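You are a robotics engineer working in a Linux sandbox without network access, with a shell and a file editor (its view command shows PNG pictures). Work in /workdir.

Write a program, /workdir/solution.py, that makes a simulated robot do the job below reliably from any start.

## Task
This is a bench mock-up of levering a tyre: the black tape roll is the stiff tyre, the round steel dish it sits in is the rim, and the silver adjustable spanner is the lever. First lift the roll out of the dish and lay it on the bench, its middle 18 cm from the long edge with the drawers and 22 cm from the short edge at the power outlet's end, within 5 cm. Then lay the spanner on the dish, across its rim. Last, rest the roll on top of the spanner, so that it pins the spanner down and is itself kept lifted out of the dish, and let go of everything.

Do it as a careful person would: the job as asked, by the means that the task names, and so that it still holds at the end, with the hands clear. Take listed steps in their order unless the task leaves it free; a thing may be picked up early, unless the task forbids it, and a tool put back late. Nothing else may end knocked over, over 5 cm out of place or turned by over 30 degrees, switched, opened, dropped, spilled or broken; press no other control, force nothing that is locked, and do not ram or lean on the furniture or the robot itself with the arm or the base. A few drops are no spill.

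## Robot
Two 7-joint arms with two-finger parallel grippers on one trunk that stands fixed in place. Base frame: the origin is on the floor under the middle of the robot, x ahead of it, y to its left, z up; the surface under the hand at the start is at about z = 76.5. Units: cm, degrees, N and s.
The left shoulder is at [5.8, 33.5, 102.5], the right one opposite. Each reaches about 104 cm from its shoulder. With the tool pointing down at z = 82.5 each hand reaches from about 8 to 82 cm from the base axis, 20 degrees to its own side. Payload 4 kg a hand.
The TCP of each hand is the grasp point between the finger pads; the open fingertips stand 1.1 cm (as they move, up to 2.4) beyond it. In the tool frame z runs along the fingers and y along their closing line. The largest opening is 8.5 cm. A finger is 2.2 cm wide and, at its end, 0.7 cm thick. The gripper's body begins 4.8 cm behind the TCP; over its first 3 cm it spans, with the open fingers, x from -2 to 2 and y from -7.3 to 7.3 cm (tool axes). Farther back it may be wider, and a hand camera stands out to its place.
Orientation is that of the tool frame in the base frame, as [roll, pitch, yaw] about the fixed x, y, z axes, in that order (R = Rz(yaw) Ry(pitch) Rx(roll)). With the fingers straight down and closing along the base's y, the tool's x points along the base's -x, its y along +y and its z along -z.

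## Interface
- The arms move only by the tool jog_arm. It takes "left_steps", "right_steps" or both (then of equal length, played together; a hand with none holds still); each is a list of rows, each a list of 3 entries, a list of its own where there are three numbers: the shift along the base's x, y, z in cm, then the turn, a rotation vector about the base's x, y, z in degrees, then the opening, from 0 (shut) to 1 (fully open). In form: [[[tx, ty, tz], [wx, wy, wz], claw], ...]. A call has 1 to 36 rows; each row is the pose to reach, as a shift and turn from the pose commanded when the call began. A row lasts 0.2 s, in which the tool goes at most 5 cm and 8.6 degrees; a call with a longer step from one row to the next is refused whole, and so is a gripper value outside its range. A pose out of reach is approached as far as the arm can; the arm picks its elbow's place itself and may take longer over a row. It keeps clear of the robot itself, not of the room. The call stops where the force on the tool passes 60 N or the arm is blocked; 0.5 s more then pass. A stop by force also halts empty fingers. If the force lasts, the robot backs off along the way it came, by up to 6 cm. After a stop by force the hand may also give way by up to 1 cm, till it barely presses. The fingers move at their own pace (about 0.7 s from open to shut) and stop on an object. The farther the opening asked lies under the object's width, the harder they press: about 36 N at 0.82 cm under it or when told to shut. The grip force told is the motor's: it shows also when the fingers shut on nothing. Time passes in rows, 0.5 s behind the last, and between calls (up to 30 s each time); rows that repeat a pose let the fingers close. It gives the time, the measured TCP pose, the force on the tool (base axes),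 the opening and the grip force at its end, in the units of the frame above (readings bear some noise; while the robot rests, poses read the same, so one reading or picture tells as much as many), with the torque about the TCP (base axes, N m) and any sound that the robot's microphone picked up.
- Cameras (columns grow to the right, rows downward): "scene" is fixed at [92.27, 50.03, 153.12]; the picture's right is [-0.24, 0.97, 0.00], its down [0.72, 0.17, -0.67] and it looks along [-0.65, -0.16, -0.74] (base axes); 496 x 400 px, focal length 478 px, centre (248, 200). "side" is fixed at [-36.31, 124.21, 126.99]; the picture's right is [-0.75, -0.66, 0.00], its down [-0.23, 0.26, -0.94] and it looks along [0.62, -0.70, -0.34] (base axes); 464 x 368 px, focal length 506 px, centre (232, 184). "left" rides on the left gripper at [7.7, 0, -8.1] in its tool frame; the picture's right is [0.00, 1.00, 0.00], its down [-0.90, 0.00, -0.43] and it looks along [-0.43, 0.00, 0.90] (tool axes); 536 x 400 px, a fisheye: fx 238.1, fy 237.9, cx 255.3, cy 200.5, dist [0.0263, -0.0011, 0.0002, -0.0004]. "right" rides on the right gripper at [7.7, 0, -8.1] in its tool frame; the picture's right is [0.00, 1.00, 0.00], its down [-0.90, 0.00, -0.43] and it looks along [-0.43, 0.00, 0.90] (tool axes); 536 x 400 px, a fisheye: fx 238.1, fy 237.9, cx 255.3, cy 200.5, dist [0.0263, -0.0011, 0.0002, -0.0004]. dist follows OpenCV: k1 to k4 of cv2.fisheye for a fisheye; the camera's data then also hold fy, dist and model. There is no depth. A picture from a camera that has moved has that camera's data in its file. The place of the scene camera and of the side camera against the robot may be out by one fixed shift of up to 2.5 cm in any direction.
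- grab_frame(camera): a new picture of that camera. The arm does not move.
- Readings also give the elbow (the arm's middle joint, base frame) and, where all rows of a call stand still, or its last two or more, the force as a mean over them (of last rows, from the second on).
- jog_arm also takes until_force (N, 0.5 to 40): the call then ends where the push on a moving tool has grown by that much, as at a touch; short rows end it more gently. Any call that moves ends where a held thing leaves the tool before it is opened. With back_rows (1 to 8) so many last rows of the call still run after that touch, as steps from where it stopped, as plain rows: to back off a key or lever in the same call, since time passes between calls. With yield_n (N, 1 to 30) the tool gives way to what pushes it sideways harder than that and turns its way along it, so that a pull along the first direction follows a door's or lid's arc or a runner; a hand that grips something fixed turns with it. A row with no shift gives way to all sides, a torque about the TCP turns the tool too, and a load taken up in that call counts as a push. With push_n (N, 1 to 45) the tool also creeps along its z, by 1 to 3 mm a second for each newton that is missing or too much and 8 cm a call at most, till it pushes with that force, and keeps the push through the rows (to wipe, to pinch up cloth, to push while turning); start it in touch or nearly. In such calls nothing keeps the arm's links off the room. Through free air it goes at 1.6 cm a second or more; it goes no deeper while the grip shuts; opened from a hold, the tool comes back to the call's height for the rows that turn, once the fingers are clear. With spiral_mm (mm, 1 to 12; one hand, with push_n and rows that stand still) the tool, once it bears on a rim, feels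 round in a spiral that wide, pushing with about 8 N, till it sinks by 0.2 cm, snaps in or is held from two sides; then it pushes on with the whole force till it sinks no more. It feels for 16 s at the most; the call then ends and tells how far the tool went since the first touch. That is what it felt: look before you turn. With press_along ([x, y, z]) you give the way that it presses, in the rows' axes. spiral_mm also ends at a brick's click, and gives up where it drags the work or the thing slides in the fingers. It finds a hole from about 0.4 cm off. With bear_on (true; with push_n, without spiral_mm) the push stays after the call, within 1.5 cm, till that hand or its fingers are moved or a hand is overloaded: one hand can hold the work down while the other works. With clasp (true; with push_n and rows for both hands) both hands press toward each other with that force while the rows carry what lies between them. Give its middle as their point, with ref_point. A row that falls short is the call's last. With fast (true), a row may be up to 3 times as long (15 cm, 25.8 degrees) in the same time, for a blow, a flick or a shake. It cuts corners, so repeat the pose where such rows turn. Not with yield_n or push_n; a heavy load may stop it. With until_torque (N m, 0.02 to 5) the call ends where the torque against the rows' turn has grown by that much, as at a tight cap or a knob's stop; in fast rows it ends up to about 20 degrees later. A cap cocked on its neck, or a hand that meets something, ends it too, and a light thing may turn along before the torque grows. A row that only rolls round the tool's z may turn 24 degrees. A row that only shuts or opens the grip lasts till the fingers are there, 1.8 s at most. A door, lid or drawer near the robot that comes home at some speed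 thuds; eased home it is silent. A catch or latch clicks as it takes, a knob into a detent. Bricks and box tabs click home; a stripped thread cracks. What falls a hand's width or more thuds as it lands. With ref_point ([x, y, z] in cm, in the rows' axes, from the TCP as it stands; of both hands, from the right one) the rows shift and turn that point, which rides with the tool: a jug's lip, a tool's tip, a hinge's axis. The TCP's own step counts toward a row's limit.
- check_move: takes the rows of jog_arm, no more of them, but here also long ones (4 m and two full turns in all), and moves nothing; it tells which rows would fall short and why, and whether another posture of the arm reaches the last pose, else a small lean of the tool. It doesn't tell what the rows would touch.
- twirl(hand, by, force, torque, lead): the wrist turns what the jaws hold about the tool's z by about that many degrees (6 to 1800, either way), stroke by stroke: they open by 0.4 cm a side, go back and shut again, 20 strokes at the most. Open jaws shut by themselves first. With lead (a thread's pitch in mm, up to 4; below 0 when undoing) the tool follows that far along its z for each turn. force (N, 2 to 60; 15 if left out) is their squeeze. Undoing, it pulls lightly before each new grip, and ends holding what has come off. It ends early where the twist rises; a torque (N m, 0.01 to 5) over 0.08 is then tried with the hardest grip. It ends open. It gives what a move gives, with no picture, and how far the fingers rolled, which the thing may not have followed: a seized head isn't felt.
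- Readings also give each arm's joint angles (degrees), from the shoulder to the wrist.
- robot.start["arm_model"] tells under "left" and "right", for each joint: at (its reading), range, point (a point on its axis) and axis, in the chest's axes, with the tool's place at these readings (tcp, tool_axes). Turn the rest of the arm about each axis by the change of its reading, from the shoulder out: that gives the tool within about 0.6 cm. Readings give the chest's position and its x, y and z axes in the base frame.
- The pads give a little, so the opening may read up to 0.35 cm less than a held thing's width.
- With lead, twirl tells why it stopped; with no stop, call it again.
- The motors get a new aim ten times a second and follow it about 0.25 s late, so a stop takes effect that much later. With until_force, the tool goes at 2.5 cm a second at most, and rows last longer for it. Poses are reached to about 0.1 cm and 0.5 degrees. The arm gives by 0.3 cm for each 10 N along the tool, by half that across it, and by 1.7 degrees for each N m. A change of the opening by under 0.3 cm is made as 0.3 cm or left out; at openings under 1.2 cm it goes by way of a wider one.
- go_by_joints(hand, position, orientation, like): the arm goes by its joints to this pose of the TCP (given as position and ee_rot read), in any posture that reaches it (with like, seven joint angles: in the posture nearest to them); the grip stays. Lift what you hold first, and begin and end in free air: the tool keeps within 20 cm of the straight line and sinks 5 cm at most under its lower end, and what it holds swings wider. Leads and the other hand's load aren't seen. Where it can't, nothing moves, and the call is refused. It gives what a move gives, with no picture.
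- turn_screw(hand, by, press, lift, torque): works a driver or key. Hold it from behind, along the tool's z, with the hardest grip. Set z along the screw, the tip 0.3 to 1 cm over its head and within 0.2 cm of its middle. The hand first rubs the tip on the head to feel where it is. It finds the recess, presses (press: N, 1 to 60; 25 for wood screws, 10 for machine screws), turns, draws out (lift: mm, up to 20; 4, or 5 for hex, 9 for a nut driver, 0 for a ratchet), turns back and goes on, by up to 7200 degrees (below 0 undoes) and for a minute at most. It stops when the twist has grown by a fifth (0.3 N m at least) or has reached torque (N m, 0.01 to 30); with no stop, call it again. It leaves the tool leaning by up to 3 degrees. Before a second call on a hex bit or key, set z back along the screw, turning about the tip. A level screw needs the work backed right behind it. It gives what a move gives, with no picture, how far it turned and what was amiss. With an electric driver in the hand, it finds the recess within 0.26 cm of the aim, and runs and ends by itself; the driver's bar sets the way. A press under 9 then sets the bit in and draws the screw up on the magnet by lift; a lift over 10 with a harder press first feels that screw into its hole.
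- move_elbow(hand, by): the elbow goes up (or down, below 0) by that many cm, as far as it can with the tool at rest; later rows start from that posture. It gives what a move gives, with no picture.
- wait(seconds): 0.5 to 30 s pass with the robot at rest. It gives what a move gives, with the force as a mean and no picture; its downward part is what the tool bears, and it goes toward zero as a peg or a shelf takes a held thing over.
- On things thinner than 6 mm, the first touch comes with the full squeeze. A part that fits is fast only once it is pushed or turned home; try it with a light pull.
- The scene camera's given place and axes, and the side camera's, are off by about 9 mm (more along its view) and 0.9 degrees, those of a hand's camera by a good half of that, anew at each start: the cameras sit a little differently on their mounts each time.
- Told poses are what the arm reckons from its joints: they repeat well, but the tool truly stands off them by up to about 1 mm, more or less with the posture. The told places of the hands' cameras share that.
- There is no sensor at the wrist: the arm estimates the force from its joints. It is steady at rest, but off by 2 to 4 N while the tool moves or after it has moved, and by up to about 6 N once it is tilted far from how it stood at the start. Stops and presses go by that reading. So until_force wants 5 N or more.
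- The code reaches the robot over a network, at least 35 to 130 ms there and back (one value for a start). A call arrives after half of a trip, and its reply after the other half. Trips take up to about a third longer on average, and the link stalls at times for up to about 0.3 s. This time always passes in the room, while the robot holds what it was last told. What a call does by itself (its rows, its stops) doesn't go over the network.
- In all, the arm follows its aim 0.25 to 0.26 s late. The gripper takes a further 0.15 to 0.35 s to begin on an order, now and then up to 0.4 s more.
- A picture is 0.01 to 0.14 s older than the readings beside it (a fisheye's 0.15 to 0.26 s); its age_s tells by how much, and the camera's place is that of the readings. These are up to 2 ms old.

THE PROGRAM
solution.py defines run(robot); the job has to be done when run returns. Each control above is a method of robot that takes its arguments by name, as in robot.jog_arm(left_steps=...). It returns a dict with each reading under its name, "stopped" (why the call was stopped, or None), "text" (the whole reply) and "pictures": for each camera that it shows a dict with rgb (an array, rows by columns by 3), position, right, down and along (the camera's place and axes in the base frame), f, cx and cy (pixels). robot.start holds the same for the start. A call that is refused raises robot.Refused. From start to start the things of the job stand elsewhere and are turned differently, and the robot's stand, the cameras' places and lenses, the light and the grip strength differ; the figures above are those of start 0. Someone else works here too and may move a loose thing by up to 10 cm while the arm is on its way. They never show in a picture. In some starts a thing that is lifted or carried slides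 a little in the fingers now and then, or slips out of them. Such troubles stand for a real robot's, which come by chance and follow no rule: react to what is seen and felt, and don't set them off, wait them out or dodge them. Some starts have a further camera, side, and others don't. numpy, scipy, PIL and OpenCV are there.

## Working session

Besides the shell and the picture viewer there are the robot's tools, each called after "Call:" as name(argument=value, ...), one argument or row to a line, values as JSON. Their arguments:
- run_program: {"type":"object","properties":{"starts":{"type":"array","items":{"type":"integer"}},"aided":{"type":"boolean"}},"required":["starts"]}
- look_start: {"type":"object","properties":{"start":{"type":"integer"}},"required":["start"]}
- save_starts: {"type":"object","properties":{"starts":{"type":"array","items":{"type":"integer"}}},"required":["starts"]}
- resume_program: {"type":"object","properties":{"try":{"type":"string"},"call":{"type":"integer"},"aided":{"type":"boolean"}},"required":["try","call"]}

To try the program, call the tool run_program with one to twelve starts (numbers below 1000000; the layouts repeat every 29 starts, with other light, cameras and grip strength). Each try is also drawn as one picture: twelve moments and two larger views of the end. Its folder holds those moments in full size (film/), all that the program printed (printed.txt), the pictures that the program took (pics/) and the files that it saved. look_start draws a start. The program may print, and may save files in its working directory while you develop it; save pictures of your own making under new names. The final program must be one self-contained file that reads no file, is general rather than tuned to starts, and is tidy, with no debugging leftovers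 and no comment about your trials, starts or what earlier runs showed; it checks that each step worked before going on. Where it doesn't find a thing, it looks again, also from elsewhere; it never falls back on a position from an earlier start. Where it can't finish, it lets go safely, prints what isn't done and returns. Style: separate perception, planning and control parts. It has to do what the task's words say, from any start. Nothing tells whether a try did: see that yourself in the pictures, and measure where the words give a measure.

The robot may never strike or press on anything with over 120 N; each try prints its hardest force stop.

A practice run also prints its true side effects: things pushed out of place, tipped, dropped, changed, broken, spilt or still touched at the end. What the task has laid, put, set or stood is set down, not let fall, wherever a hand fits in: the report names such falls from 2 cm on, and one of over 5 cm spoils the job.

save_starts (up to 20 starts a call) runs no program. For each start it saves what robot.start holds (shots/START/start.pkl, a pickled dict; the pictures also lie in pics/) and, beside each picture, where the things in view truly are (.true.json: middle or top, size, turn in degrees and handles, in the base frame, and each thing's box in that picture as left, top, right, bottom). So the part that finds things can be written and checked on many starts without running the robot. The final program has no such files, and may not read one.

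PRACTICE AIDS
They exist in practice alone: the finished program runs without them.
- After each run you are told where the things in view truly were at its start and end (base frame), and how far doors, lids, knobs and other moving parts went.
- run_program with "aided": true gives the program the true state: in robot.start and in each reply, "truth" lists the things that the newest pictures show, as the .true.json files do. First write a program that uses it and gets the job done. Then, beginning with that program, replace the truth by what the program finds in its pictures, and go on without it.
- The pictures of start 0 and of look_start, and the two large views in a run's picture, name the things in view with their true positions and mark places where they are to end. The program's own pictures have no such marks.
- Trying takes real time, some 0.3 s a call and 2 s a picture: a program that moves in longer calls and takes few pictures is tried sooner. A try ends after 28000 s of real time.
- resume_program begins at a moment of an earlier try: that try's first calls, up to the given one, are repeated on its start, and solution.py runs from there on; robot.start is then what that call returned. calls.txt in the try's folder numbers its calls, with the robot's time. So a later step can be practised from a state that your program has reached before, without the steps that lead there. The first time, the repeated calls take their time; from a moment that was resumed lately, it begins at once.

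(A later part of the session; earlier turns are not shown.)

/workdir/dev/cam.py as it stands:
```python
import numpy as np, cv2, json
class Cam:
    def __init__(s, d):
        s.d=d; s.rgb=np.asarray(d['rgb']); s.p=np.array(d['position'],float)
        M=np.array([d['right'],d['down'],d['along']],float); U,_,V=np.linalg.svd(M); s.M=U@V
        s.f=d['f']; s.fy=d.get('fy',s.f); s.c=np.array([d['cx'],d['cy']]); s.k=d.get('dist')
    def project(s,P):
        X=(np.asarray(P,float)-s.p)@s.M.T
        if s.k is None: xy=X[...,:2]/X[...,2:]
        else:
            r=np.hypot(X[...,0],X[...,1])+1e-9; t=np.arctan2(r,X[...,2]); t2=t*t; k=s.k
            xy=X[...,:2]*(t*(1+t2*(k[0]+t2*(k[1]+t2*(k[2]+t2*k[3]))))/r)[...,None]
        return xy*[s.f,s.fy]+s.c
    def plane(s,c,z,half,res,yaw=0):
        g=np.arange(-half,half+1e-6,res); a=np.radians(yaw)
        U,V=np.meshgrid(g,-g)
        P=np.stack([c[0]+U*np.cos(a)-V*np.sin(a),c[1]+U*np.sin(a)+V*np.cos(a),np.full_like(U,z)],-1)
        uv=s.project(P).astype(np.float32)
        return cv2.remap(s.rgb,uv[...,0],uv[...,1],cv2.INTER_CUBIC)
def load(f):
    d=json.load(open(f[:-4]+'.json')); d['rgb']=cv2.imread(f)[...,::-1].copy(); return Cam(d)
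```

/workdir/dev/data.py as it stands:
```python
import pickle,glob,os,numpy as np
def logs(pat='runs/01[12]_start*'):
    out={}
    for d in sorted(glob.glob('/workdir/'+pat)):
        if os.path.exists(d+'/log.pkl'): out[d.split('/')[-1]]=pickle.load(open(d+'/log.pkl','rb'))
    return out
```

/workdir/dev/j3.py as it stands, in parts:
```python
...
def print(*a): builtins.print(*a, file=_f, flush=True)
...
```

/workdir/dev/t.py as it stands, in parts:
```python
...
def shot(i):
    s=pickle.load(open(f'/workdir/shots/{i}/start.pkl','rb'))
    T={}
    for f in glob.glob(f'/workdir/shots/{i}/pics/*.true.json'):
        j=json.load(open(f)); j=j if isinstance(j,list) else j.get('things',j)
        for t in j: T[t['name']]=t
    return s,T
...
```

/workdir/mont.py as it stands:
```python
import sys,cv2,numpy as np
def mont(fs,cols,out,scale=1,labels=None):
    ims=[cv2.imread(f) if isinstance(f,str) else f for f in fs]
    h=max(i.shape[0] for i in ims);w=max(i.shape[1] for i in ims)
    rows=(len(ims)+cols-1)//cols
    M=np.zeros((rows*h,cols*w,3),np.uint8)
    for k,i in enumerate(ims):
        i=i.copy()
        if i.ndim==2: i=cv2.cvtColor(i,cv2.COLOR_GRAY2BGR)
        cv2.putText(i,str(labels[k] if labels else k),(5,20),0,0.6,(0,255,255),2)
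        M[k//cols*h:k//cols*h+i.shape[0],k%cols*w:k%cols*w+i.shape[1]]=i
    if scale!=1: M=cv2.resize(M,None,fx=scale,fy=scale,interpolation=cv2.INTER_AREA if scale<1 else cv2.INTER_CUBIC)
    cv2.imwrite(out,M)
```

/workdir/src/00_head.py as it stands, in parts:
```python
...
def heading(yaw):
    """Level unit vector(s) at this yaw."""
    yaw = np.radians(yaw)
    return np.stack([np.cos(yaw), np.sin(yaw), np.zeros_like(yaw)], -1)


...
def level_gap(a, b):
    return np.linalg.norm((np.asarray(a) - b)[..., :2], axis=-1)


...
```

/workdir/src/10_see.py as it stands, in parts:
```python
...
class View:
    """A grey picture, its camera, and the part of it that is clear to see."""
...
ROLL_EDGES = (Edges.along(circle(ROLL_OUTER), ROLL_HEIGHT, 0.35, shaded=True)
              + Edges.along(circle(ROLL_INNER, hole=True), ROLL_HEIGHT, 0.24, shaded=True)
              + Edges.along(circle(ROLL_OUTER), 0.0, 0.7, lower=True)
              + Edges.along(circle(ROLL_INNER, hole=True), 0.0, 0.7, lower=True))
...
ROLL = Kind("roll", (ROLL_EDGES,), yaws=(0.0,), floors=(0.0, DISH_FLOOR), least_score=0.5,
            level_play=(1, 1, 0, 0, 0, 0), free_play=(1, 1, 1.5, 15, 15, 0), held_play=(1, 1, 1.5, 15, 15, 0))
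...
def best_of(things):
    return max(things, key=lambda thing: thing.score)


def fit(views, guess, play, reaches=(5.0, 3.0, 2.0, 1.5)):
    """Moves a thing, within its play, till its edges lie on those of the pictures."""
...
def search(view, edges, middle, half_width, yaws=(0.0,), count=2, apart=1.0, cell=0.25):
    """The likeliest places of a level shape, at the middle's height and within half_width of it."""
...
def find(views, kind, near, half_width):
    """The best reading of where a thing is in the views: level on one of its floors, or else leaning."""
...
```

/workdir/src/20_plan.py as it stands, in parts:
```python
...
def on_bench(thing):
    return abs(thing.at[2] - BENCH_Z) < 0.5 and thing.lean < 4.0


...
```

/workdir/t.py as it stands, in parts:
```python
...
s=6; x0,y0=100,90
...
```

```bash
cd /workdir; sed -n 1010,1320p solution.py
```

```text
    def look_from_beside(self, thing):
        """A second view of a long thing, whose height and lean one view leaves in doubt."""
        across = heading(thing.yaw + 90.0)
        return self.look_at(thing.at + math.copysign(8.0, across @ (self.arm.shoulder - thing.at)) * across, 25.0)

    def places_to_try(self, kind):
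        """Where it was last seen; what the fixed cameras suggest; then all round."""
        if kind in self.known:
            yield self.known[kind].at
        landmark = self.known.get(kind) or self.known.get(DISH)
        middle = at_height(landmark.at if landmark else self.arm.shoulder + [50.0, -15.0, 0.0], BENCH_Z)
        for camera in ("scene", "side"):
            if camera in self.robot.start["pictures"]:
                view = View(self.robot.grab_frame(camera=camera)["pictures"][camera])
                for guess in search(view, kind.shapes[0], middle, 50.0, kind.yaws, apart=12.0):
                    if level_gap(guess.at, self.arm.shoulder) < 105.0:
                        yield guess.at
        for yaw in range(0, 360, 60):
            yield middle + 22.0 * heading(self.planner.outward(middle) + yaw)

    def locate(self, kind):
        """Finds a thing and measures it from above; gives the thing and the views that show it."""
        hidden = self.known[ROLL].hulls if kind is not ROLL and ROLL in self.known else []
        for place in self.places_to_try(kind):
            for _ in range(3):
                try:
                    view = self.look_at(at_height(place, max(place[2], BENCH_Z + 2.0) + 1.0), 24.0).without(*hidden)
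                except Unreachable:
                    break
                thing = find([view], kind, place, 16.0)
                unmoved = kind in self.known and level_gap(thing.at, self.known[kind].at) < 0.7
                if level_gap(thing.at, place) < 4.0 and thing.score > (0.6 if unmoved else 1.0) * kind.least_score:
                    views = [view]
                    if kind is SPANNER and not lies_free(thing, (self.known[DISH], self.known[ROLL])):
                        views.append(self.look_from_beside(thing).without(*hidden))
                        thing = find(views, kind, thing.at, 4.0)
                    self.known[kind] = thing
                    return thing, views
                if level_gap(thing.at, place) < 4.0 or thing.score < 0.8 * kind.least_score:
                    break
                place = thing.at
        raise Setback(f"the {kind.name} is not to be seen")

    def survey(self):
        """Measures the camera's mount on the roll in the dish, then finds the bench's corner."""
        spot = at_height(self.locate(ROLL)[0].at, BENCH_Z)
        roll = Thing.level(spot + DISH_FLOOR * UP, edges=ROLL_EDGES)
        views = [self.look_at(roll.point(z=ROLL_HEIGHT), *way) for way in ((20, 60), (20, -60), (20, 0, -20), (31,))]
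        mount, roll = mount_offset(views, roll)
        if roll.score < 0.35:
            raise Setback("the views of the roll do not agree")
        self.mount = mount
        self.known = {ROLL: roll, DISH: Thing.level(at_height(roll.at, BENCH_Z), edges=DISH_EDGES)}
        frame, views = bench_frame(views, spot), views[-1:]
        for along, back in ((18.0, -8.0), (34.0, -8.0), (44.0, -4.0), (28.0, -16.0)):
            views.append(self.look_at(frame.point(along, back), 42.0))
            corner = bench_corner(views, frame)
            if len(views) > 2 and corner.score > 0.35:
                return corner
        raise Setback("the bench's corner is not to be seen")


# ======================================================================================
# The job
# ======================================================================================

@dataclass
class Load:
    """A thing in the fingers, as it was measured with the hand at a given pose."""
    kind: Kind
    thing: Thing
    hand: Frame
    taken_from: Frame   # the hand's pose over the place where it lay

    def at(self, hand):
        return self.thing.carried(self.hand, hand)

    def foot(self, hand):
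        """The frame of the thing that is to come onto its seat."""
        return self.at(hand).nudged([SPANNER_SEAT if self.kind is SPANNER else 0.0, 0, 0, 0, 0, 0])


class Job:
    """Looks, does the first step that is still open, and looks again."""

    ROUNDS = 20
    HOVER = 1.3     # clearance of a carried thing, and its height at the last look before it is set down
    STEPS = ("lay the roll on the bench", "lay the spanner across the dish", "rest the roll on the spanner")

    def __init__(self, robot):
        self.arm, self.spare_arm = Arm(robot, "left"), Arm(robot, "right")
        self.planner = Planner(self.arm.shoulder)
        self.lookout = Lookout(robot, self.arm, self.planner)
        self.corner = None          # of the bench
        self.steps_done = 0
        self.set_by_hand = set()    # things that were set down, and have not been lifted or lost since
        self.first_lay = {}         # where each thing lay when it was first lifted
        self.shove = np.zeros(3)    # how far this work has shifted the dish
        self.jostled = False        # whether it may have done so since the last look at the dish
        self.load = None

    @property
    def known(self):
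        return self.lookout.known

    def run(self):
        for _ in range(self.ROUNDS):
            try:
                if self.advance():
                    break
            except Setback as setback:
                print(f"Setback: {setback}.")
                self.let_go()
        with contextlib.suppress(Setback):
            self.arm.rise_to(BENCH_Z + 24.0)
        open_steps = self.STEPS[self.steps_done:]
        print("Not done: " + "; ".join(open_steps) + "." if open_steps else "Done.")

    def advance(self):
        """Checks the steps in their order and does the first that does not hold; tells whether all hold."""
        if self.corner is None:
            self.spare_arm.travel(Frame(self.spare_arm.shoulder + [34.0, -18.5, 5.5], tool_axes(-29.0, 0.0)))
            self.corner = self.lookout.survey()
        self.steps_done = min(self.steps_done, 1)
        roll, rest = self.lookout.locate(ROLL)[0], rest_seat(self.corner)
        if not self.steps_done and not (ROLL in self.set_by_hand and lies_at(roll, rest)):
            self.locate_dish()
            self.transfer(ROLL, rest)
            return False
        self.steps_done = 1
        spanner, _ = self.lookout.locate(SPANNER)
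        if not (SPANNER in self.set_by_hand and lies_across(spanner, self.known[DISH])):
            dish = self.locate_dish()
            if in_the_way(roll, dish, spanner):
                self.transfer(ROLL, rest)
            elif np.linalg.norm(self.shove) < 4.0:
                self.transfer(SPANNER, rim_seat(dish), DISH)
            elif blocks_dish(spanner, dish, -self.shove):
                self.transfer(SPANNER, self.first_lay.get(SPANNER, spanner), along_seat=True)
            else:
                self.tow_dish(-self.shove)
            return False
        self.steps_done = 2
        if not (ROLL in self.set_by_hand and rests_on(roll, spanner)):
            self.transfer(ROLL, stack_seat(spanner), SPANNER, along_seat=True)
            return False
        self.steps_done = 3
        return True

    def locate_dish(self):
        before, dish = self.known[DISH], self.lookout.locate(DISH)[0]
        if self.jostled:
            self.shove, self.jostled = self.shove + dish.at - before.at, False
        return dish

    def tow_dish(self, shift):
        path = self.planner.tow(self.known[DISH], shift)
        self.arm.travel(path[0].raised(6.0))
        self.arm.set_opening(0.0)
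        self.jostled = True
        for pose in path:
            if self.arm.move(pose, step=0.4, touch=12.0):
                raise Setback("the dish does not slide")
        self.known[DISH], self.shove = self.known[DISH].shifted(shift), self.shove + shift
        self.release(0.0)

    def transfer(self, kind, seat, support=None, along_seat=False):
        """Picks a thing up and sets it on a seat, which the support, if there is one, provides.

        The hand comes to the seat pointing away from the shoulder, or else along the seat's own axis.
        """
        yaw = self.planner.outward(seat.at)
        if along_seat:
            yaw += wrap(2.0 * (seat.yaw - yaw)) / 2.0
        thing = self.pick(kind, seat)
        self.set_by_hand.discard(kind)
        self.first_lay.setdefault(kind, thing)
        height = max(other.highest for key, other in self.known.items() if key is not kind) + self.HOVER
        lifted = self.arm.pose.raised(max(height - thing.lowest, 2.0))
        self.load = Load(kind, thing, self.arm.pose, lifted)
        self.carry_to(lifted, step=0.8)
        if support:     # a load that has sagged on the way would shove the dish: look again just before it
            over = self.level_over(seat, yaw, height)
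            self.carry_to(self.arm.last_pose_before(over, self.load_nears_dish), step=1.5)
        over = self.level_over(seat, yaw, height)
        self.carry_to(over, step=1.5)
        self.carry_to(over.raised(seat.at[2] + self.HOVER - height), step=1.0)
        view = self.measure_load().without(*self.load.thing.hulls)
        if support and not is_still_there(view, support, self.known[support]):
            raise Setback(f"the {support.name} is no longer where it was")
        self.lower(self.planner.set_down(self.arm.pose, self.load.foot(self.arm.pose), seat, self.arm.pose.yaw))
        self.release(max(self.arm.opening, HANDLE_WIDTH) + 1.8)
        self.set_by_hand.add(kind)

    def pick(self, kind, seat):
        """Shuts the fingers on a thing in a grip that can carry it, and gives the thing."""
        for _ in range(8):
            thing, from_above = self.lookout.locate(kind)
            grip = self.plan_grip(kind, seat)
            self.arm.set_opening(grip.opening)
            if self.arm.travel(grip.path[0], touch=12.0):
                raise Setback(f"the hand met something above the {kind.name}")
            close = self.lookout.look()
            if not is_still_there(close, kind, thing):
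                continue
            self.known[kind] = seen = fit([*from_above, close], thing, kind.play(thing))
            self.shut_on(kind, [pose.carried(thing, seen) for pose in grip.path[1:]])
            if not self.arm.holding:
                self.planner.shunned.append(grip.path[-1])
            elif grip.sound and is_still_there(self.lookout.look(), kind, seen):
                return seen
            elif not grip.sound and on_bench(seen):
                self.improve_lie()
            self.release(grip.opening)
        raise Setback(f"the {kind.name} does not come to lie so that it can be taken")

    def plan_grip(self, kind, seat):
        dish, roll, spanner = (self.known.get(key) for key in (DISH, ROLL, SPANNER))
        if kind is ROLL:
            return self.planner.roll_grip(roll, dish, spanner, seat.at)
        try:
            return self.planner.spanner_grip(spanner, dish, roll, seat.at)
        except Unreachable:
            if on_bench(spanner) and room_around(spanner.outline, [dish]) < 5.0:
                nearest = min(spanner.outline, key=lambda point: level_gap(point, dish.at))
                self.tow_dish(3.0 * heading(yaw_of(dish.at - nearest)))     # makes room for the next try
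            raise

    def shut_on(self, kind, path):
        for pose in path:
            step = min(0.5, np.linalg.norm(pose.at - self.arm.pose.at) / 4.0)
            if self.arm.move(pose, max(step, 0.1), touch=10.0) and np.linalg.norm(self.arm.pose.at - path[-1].at) > 0.4:
                self.planner.shunned.append(path[-1])
                raise Setback(f"the fingers met something on their way to the {kind.name}")
        self.arm.set_opening(0.0)

    def improve_lie(self):
        """Drags the pinched spanner, with its weight just off the bench, to where it can be taken properly."""
        hand, spanner = self.arm.pose, find([self.lookout.look()], SPANNER, self.known[SPANNER].at, 10.0)
        if spanner.score > 0.7 * SPANNER.least_score and on_bench(spanner):
            pose = self.planner.better_lie(hand, spanner, self.known[DISH], self.known[ROLL], self.corner)
            for goal, step in ((hand.raised(0.5), 0.15), (pose.raised(0.5), 0.5), (pose, 0.15)):
                self.arm.move(goal, step, touch=12.0)
            self.known[SPANNER] = spanner.carried(hand, self.arm.pose)

    def carry_to(self, pose, step):
        if np.linalg.norm(pose.at - self.arm.pose.at) > 0.3:
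            self.arm.move(pose, step)
        if not self.arm.holding:
            raise Setback("the fingers lost what they held")

    def measure_load(self):
        """Finds out how the thing now sits in the fingers; gives the view."""
        view, hand = self.lookout.look(), self.arm.pose
        seen = find_held(view, self.load.kind, self.load.at(hand), hand)
        in_doubt = seen.score < 0.7 * self.load.kind.least_score
        self.jostled |= in_doubt or seen.lowest < self.load.at(hand).lowest - 0.8 * self.HOVER
        if in_doubt:
            self.arm.rise_to(hand.at[2] + 4.0)
            raise Setback(f"the {self.load.kind.name} does not sit in the fingers as it should")
        self.load = replace(self.load, thing=seen, hand=hand)
        return view

    def level_over(self, seat, yaw, height):
        """Measures the load and lifts what sags of it to this height; gives the pose that holds it over the seat."""
        self.measure_load()
        self.carry_to(self.arm.pose.raised(max(height - self.load.thing.lowest, 0.0)), step=0.8)
        down = self.planner.set_down(self.arm.pose, self.load.foot(self.arm.pose), seat, yaw)
        return down.raised(height - seat.at[2])

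    def load_nears_dish(self, hand):
        return room_around(self.load.at(hand).outline, [self.known[DISH]]) < 0.7

    def lower(self, down):
        """Lowers the load till it is felt to stand, which has to be at about the expected pose."""
        self.carry_to(down.raised(0.9), step=0.4)
        for force in (5.0, 7.0):
            if not self.arm.move(down.raised(-1.3), step=0.12, touch=force):
                raise Setback(f"the {self.load.kind.name} met nothing to rest on")
            early = self.arm.pose.at[2] - down.at[2]
            if early < 0.4:
                break
        if early > 0.8:
            raise Setback(f"the {self.load.kind.name} met something above its place")

    def release(self, opening):
        """Opens shut fingers this far and lifts the hand off."""
        if self.load:
            self.known[self.load.kind], self.load = self.load.at(self.arm.pose), None
        if self.arm.claw == 0.0:
            self.arm.set_opening(opening)
        self.arm.rise_to(min(self.arm.pose.at[2] + 5.0, BENCH_Z + 13.0))

    def let_go(self):
        """After a setback: puts a held thing back, or else down where it is, and frees the hand."""
        if self.load and self.arm.holding:
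            with contextlib.suppress(Setback):
                back = self.load.taken_from
                self.arm.rise_to(back.at[2])
                self.carry_to(back.raised(max(self.arm.pose.at[2] - back.at[2], 0.0)), step=1.5)
        if self.load and self.arm.holding:
            with contextlib.suppress(Setback):
                drop = self.load.at(self.arm.pose).lowest - BENCH_Z
                self.arm.move(self.arm.pose.raised(-drop - 0.8), step=0.2, touch=6.0)
        self.jostled |= self.load is not None and not self.arm.holding
        with contextlib.suppress(Setback):
            self.release(self.arm.opening + 1.2 if self.arm.holding else 0.0)


def run(robot):
    Job(robot).run()
```

```bash
cd /workdir; cat dev/t.py | head -40; cat runs/032_start90/pics/071_left.json; ls shots | head -50; ls shots/0 shots/0/pics 2>/dev/null
```

```text
import sys,time,json,pickle,glob; sys.path[:0]=['/workdir','/workdir/dev']
from mont import mont
from data import logs
for f in sorted(glob.glob('/workdir/src/[0-4]*.py')): exec(compile(open(f).read(),f,'exec'))
log=lambda *a:None
np.set_printoptions(precision=2,suppress=True,linewidth=160)
R,S,D,B='gaffer tape roll','adjustable spanner','steel parts dish','workbench front'
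def tr(l,n):
    t=(l['truth'] if 'truth' in l else l)[n]; return Thing.level(np.array(t['centre'])-[0,0,{R:1.2,S:.8,D:2.1}[n]],t['yaw'] if n==S else 0,edges={R:ROLL_EDGES,S:SPANNER_EDGES,D:DISH_EDGES}[n])
def view(l,mount=None):
    v=View(l['pic']); v.rgb=l['pic']['rgb']
    if 'dist' in l['pic']:
        if mount is not None: v.camera.remount(mount)
        v=v.without(*[Frame(*l['pose']).point(*h.T) for h in hand_hulls(l['opening'])])
    return v
def draw(v,items,z=2,crop=None,gain=None):
    im=v.rgb[...,::-1].copy(); im=cv2.convertScaleAbs(im,alpha=gain or 100/np.median(v.grey[v.clear>0]))
    im=cv2.resize(im,None,fx=z,fy=z,interpolation=cv2.INTER_CUBIC)
    c=None
    for p in items:
        if not v.shows(p.outline).mean()>.1: continue
        t=Trace(v,p); s=t.matches(1.0)[1]
        for q,w in zip(t.pixels,s): cv2.circle(im,tuple(np.rint((q+.5)*z-.5).astype(int)),1,(0,255,0) if w>.4 else (0,0,255),-1)
        if c is None: c=(t.pixels.min(0)+t.pixels.max(0))/2*z
    if crop and c is not None:
        x,y=np.clip(c-crop/2,0,np.array(im.shape[1::-1])-crop).astype(int); im=im[y:y+crop,x:x+crop]
    return im
def shot(i):
    s=pickle.load(open(f'/workdir/shots/{i}/start.pkl','rb'))
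    T={}
    for f in glob.glob(f'/workdir/shots/{i}/pics/*.true.json'):
        j=json.load(open(f)); j=j if isinstance(j,list) else j.get('things',j)
        for t in j: T[t['name']]=t
    return s,T
def plot(x,ys,marks=(),w=600,h=300,ymax=None,ymin=0):
    im=np.full((h,w,3),255,np.uint8); ymax=ymax or max(np.max(y) for y in ys)*1.05
    X=lambda x:((np.asarray(x)-x0)/(x1-x0)*w).astype(int); x0,x1=x[0],x[-1]
    for m in marks: cv2.line(im,(int(X(m)),0),(int(X(m)),h),(160,160,160),1)
    for y,c in zip(ys,[(0,0,255),(0,160,0),(255,0,0),(0,0,0),(255,0,255)]):
        cv2.polylines(im,[np.stack([X(x),(h-(y-ymin)/(ymax-ymin)*h).astype(int)],1).astype(np.int32)],False,c,1)
{"position": [54.73, -10.58, 103.52], "right": [-0.6681, -0.7441, -0.0017], "down": [-0.7409, 0.665, 0.0941], "along": [-0.0689, 0.0642, -0.9955], "f": 238.1, "cx": 255.3, "cy": 200.5, "fy": 237.9, "dist": [0.0263, -0.0011, 0.0002, -0.0004], "model": "fisheye", "age_s": 0.236}0
1
10
11
12
13
14
15
16
17
18
19
2
20
21
22
23
24
25
26
27
28
29
3
30
31
32
33
34
35
36
37
38
39
4
5
6
7
8
9
shots/0:
pics
start.pkl

shots/0/pics:
000_left.json
000_left.png
000_left.true.json
000_right.json
000_right.png
000_right.true.json
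000_scene.json
000_scene.png
000_scene.true.json
000_side.json
000_side.png
000_side.true.json
```

Call:
save_starts(
  starts=[87,88,90,94,96,99,101,103,107,110,111,115],
)

```text
shots/87: start.pkl, pics/000_scene.true.json, pics/000_right.true.json, pics/000_left.true.json, pics/000_side.true.json
shots/88: start.pkl, pics/000_scene.true.json, pics/000_right.true.json, pics/000_left.true.json, pics/000_side.true.json
shots/90: start.pkl, pics/000_scene.true.json, pics/000_right.true.json, pics/000_left.true.json, pics/000_side.true.json
shots/94: start.pkl, pics/000_scene.true.json, pics/000_right.true.json, pics/000_left.true.json, pics/000_side.true.json
shots/96: start.pkl, pics/000_scene.true.json, pics/000_right.true.json, pics/000_left.true.json, pics/000_side.true.json
shots/99: start.pkl, pics/000_scene.true.json, pics/000_right.true.json, pics/000_left.true.json, pics/000_side.true.json
shots/101: start.pkl, pics/000_scene.true.json, pics/000_right.true.json, pics/000_left.true.json, pics/000_side.true.json
shots/103: start.pkl, pics/000_scene.true.json, pics/000_right.true.json, pics/000_left.true.json, pics/000_side.true.json
shots/107: start.pkl, pics/000_scene.true.json, pics/000_right.true.json, pics/000_left.true.json, pics/000_side.true.json
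shots/110: start.pkl, pics/000_scene.true.json, pics/000_right.true.json, pics/000_left.true.json, pics/000_side.true.json
shots/111: start.pkl, pics/000_scene.true.json, pics/000_right.true.json, pics/000_left.true.json, pics/000_side.true.json
shots/115: start.pkl, pics/000_scene.true.json, pics/000_right.true.json, pics/000_left.true.json, pics/000_side.true.json
```

```bash
cd /workdir; cat shots/3/pics/000_scene.true.json | head -c 2500; echo; cat shots/0/pics/000_side.true.json | head -c 2500
```

```text
{"time_s": 0.0, "things": [{"name": "gaffer tape roll", "centre": [72.1, 2.8, 79.1], "size": [11.2, 11.2, 2.4], "yaw": -135.0, "tilt": 0, "foot_top_z": [77.9, 80.3], "box": [160, 181, 202, 220]}, {"name": "workbench front", "top": [84.8, 26.9, 76.5], "size": [124.0, 22.0], "yaw": -135.0}, {"name": "adjustable spanner", "centre": [93.2, 27.7, 77.3], "size": [20.8, 5.6, 1.5], "yaw": -128.0, "tilt": 0, "foot_top_z": [76.5, 78.0], "handles": [[95.6, 30.6, 77.0]], "box": [183, 277, 213, 368]}, {"name": "steel parts dish", "centre": [72.1, 2.8, 78.6], "size": [15.0, 14.6, 4.2], "yaw": -135.0, "tilt": 0, "foot_top_z": [76.5, 80.7], "box": [153, 174, 208, 223]}, {"name": "right bench drawer", "centre": [57.2, -3.9, 65.5], "handles": [[45.1, 8.2, 67.0]], "moves": "slides", "axis": [-0.71, 0.71, 0.0], "now": 0.0, "shut_open": [0.0, 32.0], "box": [248, 154, 258, 190]}, {"name": "battery charger", "centre": [78.5, -34.6, 81.8], "size": [15.0, 12.0, 10.6], "yaw": -135.0, "tilt": 0, "foot_top_z": [76.5, 87.1], "box": [48, 129, 100, 177]}, {"name": "flat washer", "centre": [87.0, -16.9, 76.6], "size": [3.4, 3.4, 0.3], "yaw": -135.0, "tilt": 0, "foot_top_z": [76.5, 76.8], "box": [89, 199, 102, 210]}]}
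{"time_s": 0.0, "things": [{"name": "gaffer tape roll", "centre": [44.0, 43.0, 79.1], "size": [11.2, 11.2, 2.4], "yaw": -90.0, "tilt": 0, "foot_top_z": [77.9, 80.3], "box": [178, 194, 225, 213]}, {"name": "workbench front", "top": [36.0, 69.0, 76.5], "size": [124.0, 22.0], "yaw": -90.0}, {"name": "adjustable spanner", "centre": [38.1, 66.9, 77.3], "size": [20.8, 5.6, 1.5], "yaw": -146.0, "tilt": 0, "foot_top_z": [76.5, 78.0], "handles": [[41.3, 68.9, 77.0]], "box": [91, 249, 191, 268]}, {"name": "steel parts dish", "centre": [44.0, 43.0, 78.6], "size": [15.0, 14.6, 4.2], "yaw": -90.0, "tilt": 0, "foot_top_z": [76.5, 80.7], "box": [170, 190, 233, 224]}, {"name": "medium lag bolt", "centre": [57.0, 52.7, 77.3], "size": [1.9, 2.2, 21.1], "yaw": -90.0, "tilt": 89, "foot_top_z": [76.1, 78.4], "box": [101, 196, 171, 226]}, {"name": "short lag bolt", "centre": [61.5, 54.2, 77.3], "size": [1.9, 2.2, 16.0], "yaw": -90.0, "tilt": 89, "foot_top_z": [76.1, 78.4], "box": [93, 196, 148, 220]}, {"name": "grey thermometer trigger", "centre": [54.9, 78.7, 78.6], "handles": [[54.3, 78.7, 78.6]], "moves": "slides", "axis": [1.0, 0.0, 0.0], "now": -0.0, "shut_open": [0.0, 0.7], "box": [37, 240, 50, 249]}, {"name": "infrared thermometer", "centre": [56.1, 77.2, 78.6], "size": [12.0, 4.2, 15.6], "yaw": 180.0, "tilt": 90, "foot_top_z": [76.4, 80.7], "box": [1, 217, 75, 270]}, {"name": "impact socket", "centre": [68.0, 68.0, 78.4], "size": [2.4, 2.4, 3.8], "yaw": -90.0, "tilt": 0, "foot_top_z": [76.5, 80.3], "box": [50, 205, 61, 223]}, {"name": "impact socket", "centre": [66.5, 74.0, 78.5], "size": [2.8, 2.8, 4.0], "yaw": -90.0, "tilt": 0, "foot_top_z": [76.5, 80.5], "box": [28, 213, 43, 234]}, {"name": "flat washer", "centre": [68.5, 48.0, 76.6], "size": [3.4, 3.4, 0.3], "yaw": -90.0, "tilt":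 0, "foot_top_z": [76.5, 76.8], "box": [116, 195, 129, 201]}, {"name": "middle bench drawer", "centre": [38.2, 69.5, 65.5], "handles": [[21.1, 69.5, 67.0]], "moves": "slides", "axis": [-1.0, 0.0, 0.0], "now": 0.0, "shut_open": [0.0, 32.0], "box": [81, 270, 247, 368]}, {"name": "flat washer", "centre": [69.3, 43.8, 76.6], "size": [3.4, 3.4, 0.3], "yaw": -90.0, "tilt": 0, "foot_top_z": [76.5, 76.8], "box": [127, 190, 140, 196]}, {"name": "wood chip", "centre": [74.0, 66.5, 76.6], "size": [3.2, 1.0, 0.3], "yaw": 53.0, "tilt": 0, "foot_top_z": [76.5, 76.8]}, {"name": "flat washer", "centre": [68.5, 39.6, 76.6], "size": [3.4, 3.4, 0.3], "yaw": -90.0, "tilt": 0, "foot_top_z": [76.5, 76.8], "box": 
```

```bash
cd /workdir; cat > dev/rest.py <<'EOF'
# how far the roll lay from its true goal after step 1, from the hand pictures of a run
import sys; exec(open('/workdir/dev/t.py').read())
from PIL import Image
for d in sorted(glob.glob(f'/workdir/runs/{sys.argv[1]}_start*'),key=lambda s:int(s.split('start')[1])):
    n=int(d.split('start')[1]); s,T=shot(n); b=T[B]
    goal=np.array(b['top'])+48*heading(b['yaw'])+5*heading(b['yaw']+90)
    out=None
    for f in sorted(glob.glob(d+'/pics/*_left.json')):
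        p=json.load(open(f))
        if p['along'][2]>-0.93 or not 97<p['position'][2]<112 or level_gap(p['position'],goal)>9: continue
        p['rgb']=np.array(Image.open(f[:-4]+'png').convert('RGB'))
        t=find([View(p)],ROLL,goal,10.0)
        if t.score>0.3 and on_bench(t): out=(f.split('/')[-1],t); break
    print(n,'goal',goal[:2],*( (out[0],out[1].at,'off %.1f'%level_gap(out[1].at,goal),'score %.2f'%out[1].score) if out else ('none',)))
EOF
python dev/rest.py 032
```

```text
87 goal [41. 21.] 071_left.json [41.28 21.1  76.5 ] off 0.3 score 0.69
88 goal [ 54.49 -10.58] 071_left.json [ 54.35 -10.8   76.5 ] off 0.3 score 0.73
90 goal [ 54.39 -10.58] 071_left.json [ 54.93 -10.85  76.5 ] off 0.6 score 0.72
94 goal [ 47.39 -17.68] 073_left.json [ 48.11 -17.76  76.5 ] off 0.7 score 0.76
96 goal [41. 21.] 071_left.json [41.07 21.87 76.5 ] off 0.9 score 0.71
99 goal [ 54.49 -10.58] 074_left.json [ 54.81 -10.52  76.5 ] off 0.3 score 0.69
101 goal [ 54.39 -17.68] 073_left.json [ 55.34 -17.76  76.5 ] off 1.0 score 0.80
103 goal [ 54.49 -17.68] 071_left.json [ 54.59 -17.29  76.5 ] off 0.4 score 0.70
107 goal [41. 21.] none
110 goal [ 50.89 -21.18] none
111 goal [ 47.39 -10.58] 070_left.json [ 47.58 -10.94  76.5 ] off 0.4 score 0.76
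115 goal [ 50.89 -21.18] 071_left.json [ 51.04 -21.28  76.5 ] off 0.2 score 0.36
```

```bash
cd /workdir; for n in 107 110 115; do echo == $n; for f in runs/032_start$n/pics/0[6-9]*_left.json; do python -c "
import json,sys; p=json.load(open('$f')); print('$f'.split('/')[-1],p['position'],p['along'])"; done; done
```

```text
== 107
060_left.json [49.63, 22.3, 89.06] [-0.4011, 0.1632, -0.9013]
071_left.json [40.95, 20.82, 103.61] [-0.0878, 0.0346, -0.9955]
075_left.json [33.2, 71.27, 103.64] [-0.0545, -0.0713, -0.996]
079_left.json [43.95, 42.93, 103.5] [-0.0901, -0.0212, -0.9957]
082_left.json [32.2, 71.13, 103.54] [-0.0514, -0.0779, -0.9956]
087_left.json [32.13, 79.76, 91.11] [0.0004, -0.4301, -0.9028]
091_left.json [32.16, 79.74, 87.14] [-0.0071, -0.4315, -0.9021]
093_left.json [32.19, 79.76, 92.54] [-0.0079, -0.4325, -0.9016]
096_left.json [46.58, 56.52, 92.67] [-0.3398, -0.2552, -0.9052]
098_left.json [51.99, 44.8, 92.5] [-0.4313, -0.1025, -0.8964]
== 110
062_left.json [58.29, -22.6, 90.36] [-0.1677, 0.2066, -0.9639]
073_left.json [51.23, -21.43, 103.55] [-0.0574, 0.0756, -0.9955]
078_left.json [89.02, 21.59, 103.22] [0.0795, -0.0064, -0.9968]
081_left.json [68.65, -7.76, 103.46] [-0.0872, 0.0536, -0.9948]
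085_left.json [90.21, 23.29, 103.22] [0.0821, -0.0051, -0.9966]
090_left.json [93.36, 22.64, 94.3] [0.289, 0.1347, -0.9479]
096_left.json [90.19, 23.39, 103.21] [0.0799, -0.0091, -0.9967]
099_left.json [93.91, 23.1, 102.09] [0.2432, -0.0291, -0.9695]
== 115
060_left.json [58.2, -22.53, 90.49] [-0.1599, 0.1942, -0.9678]
071_left.json [51.21, -21.11, 103.36] [-0.0617, 0.068, -0.9957]
075_left.json [88.48, 26.24, 103.31] [-0.098, 0.0119, -0.9951]
079_left.json [68.64, -7.94, 103.24] [-0.077, 0.0513, -0.9957]
082_left.json [88.27, 24.33, 103.41] [-0.0895, 0.0118, -0.9959]
088_left.json [88.19, 25.09, 94.06] [0.1318, -0.1736, -0.976]
091_left.json [88.28, 25.28, 90.41] [0.1258, -0.1781, -0.976]
```

View /workdir/runs/032_start110/film.png

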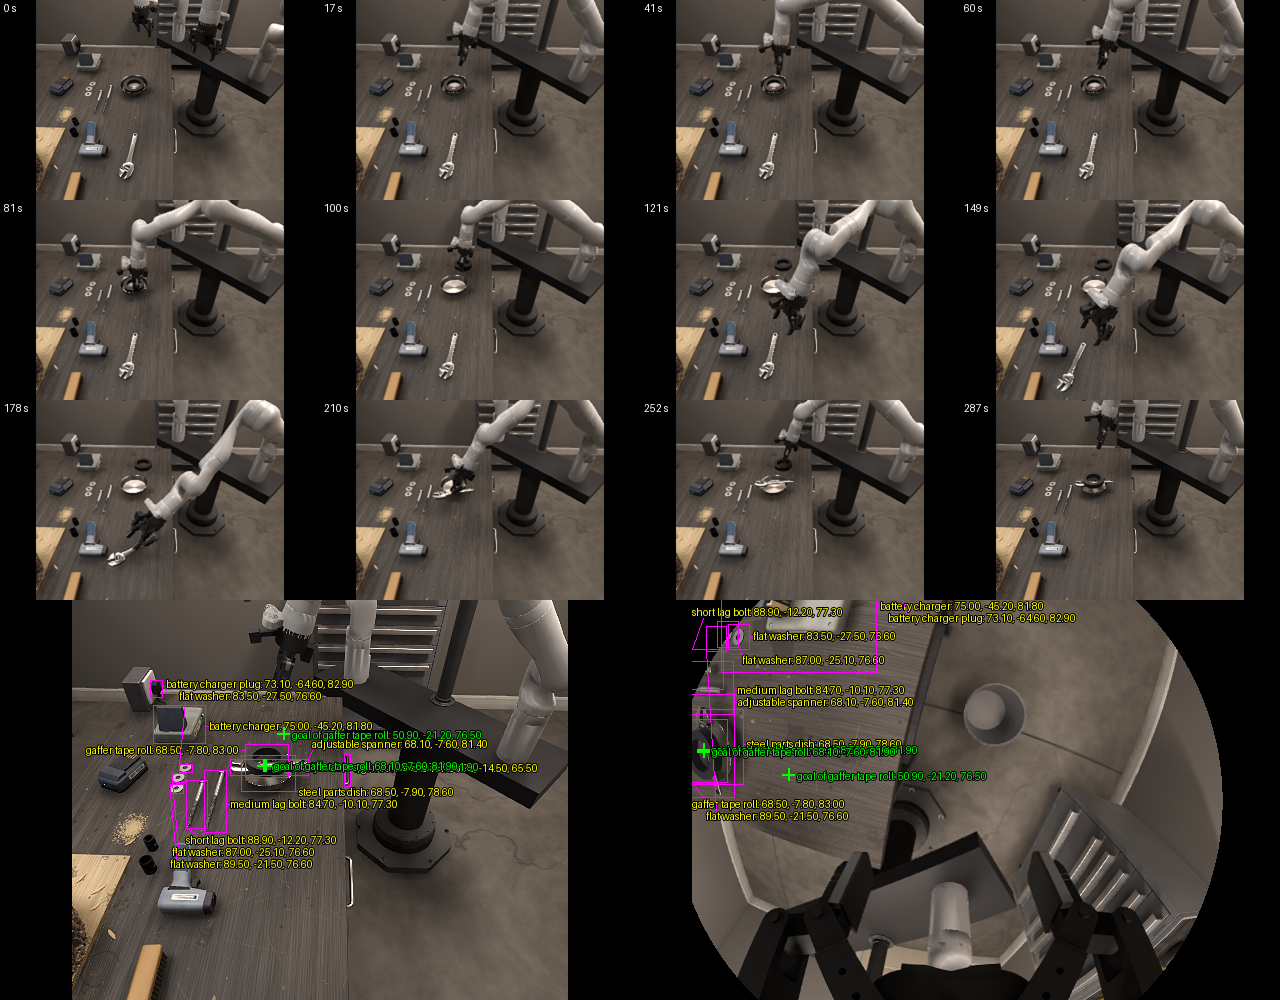

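```bash
cd /workdir; python - <<'EOF'
import re
s=open('dev/rest.py').read()
s=s.replace("t=find([View(p)],ROLL,goal,10.0)\n        if t.score>0.3 and on_bench(t): out=(f.split('/')[-1],t); break",
"v=View(p); t=best_of(fit([v],g,(1,1,2,0,0,0)) for g in search(v,ROLL_EDGES,goal,10.0))\n        if t.score>0.3: out=(f.split('/')[-1],t); break")
open('dev/rest.py','w').write(s)
EOF
python dev/rest.py 032
```

```text
87 goal [41. 21.] 071_left.json [41.28 21.1  76.52] off 0.3 score 0.69
88 goal [ 54.49 -10.58] 071_left.json [ 54.43 -10.81  77.01] off 0.2 score 0.73
90 goal [ 54.39 -10.58] 071_left.json [ 54.94 -10.84  76.28] off 0.6 score 0.72
94 goal [ 47.39 -17.68] 073_left.json [ 48.12 -17.75  76.27] off 0.7 score 0.76
96 goal [41. 21.] 071_left.json [41.06 21.87 76.34] off 0.9 score 0.71
99 goal [ 54.49 -10.58] 074_left.json [ 54.62 -10.46  75.64] off 0.2 score 0.69
101 goal [ 54.39 -17.68] 073_left.json [ 55.34 -17.76  76.49] off 1.0 score 0.80
103 goal [ 54.49 -17.68] 071_left.json [ 54.6  -17.33  76.88] off 0.4 score 0.70
107 goal [41. 21.] 071_left.json [40.65 20.43 77.45] off 0.7 score 0.74
110 goal [ 50.89 -21.18] 073_left.json [ 50.95 -21.07  77.19] off 0.1 score 0.68
111 goal [ 47.39 -10.58] 070_left.json [ 47.56 -11.08  77.21] off 0.5 score 0.76
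115 goal [ 50.89 -21.18] 071_left.json [ 51.23 -21.09  74.97] off 0.3 score 0.70
```

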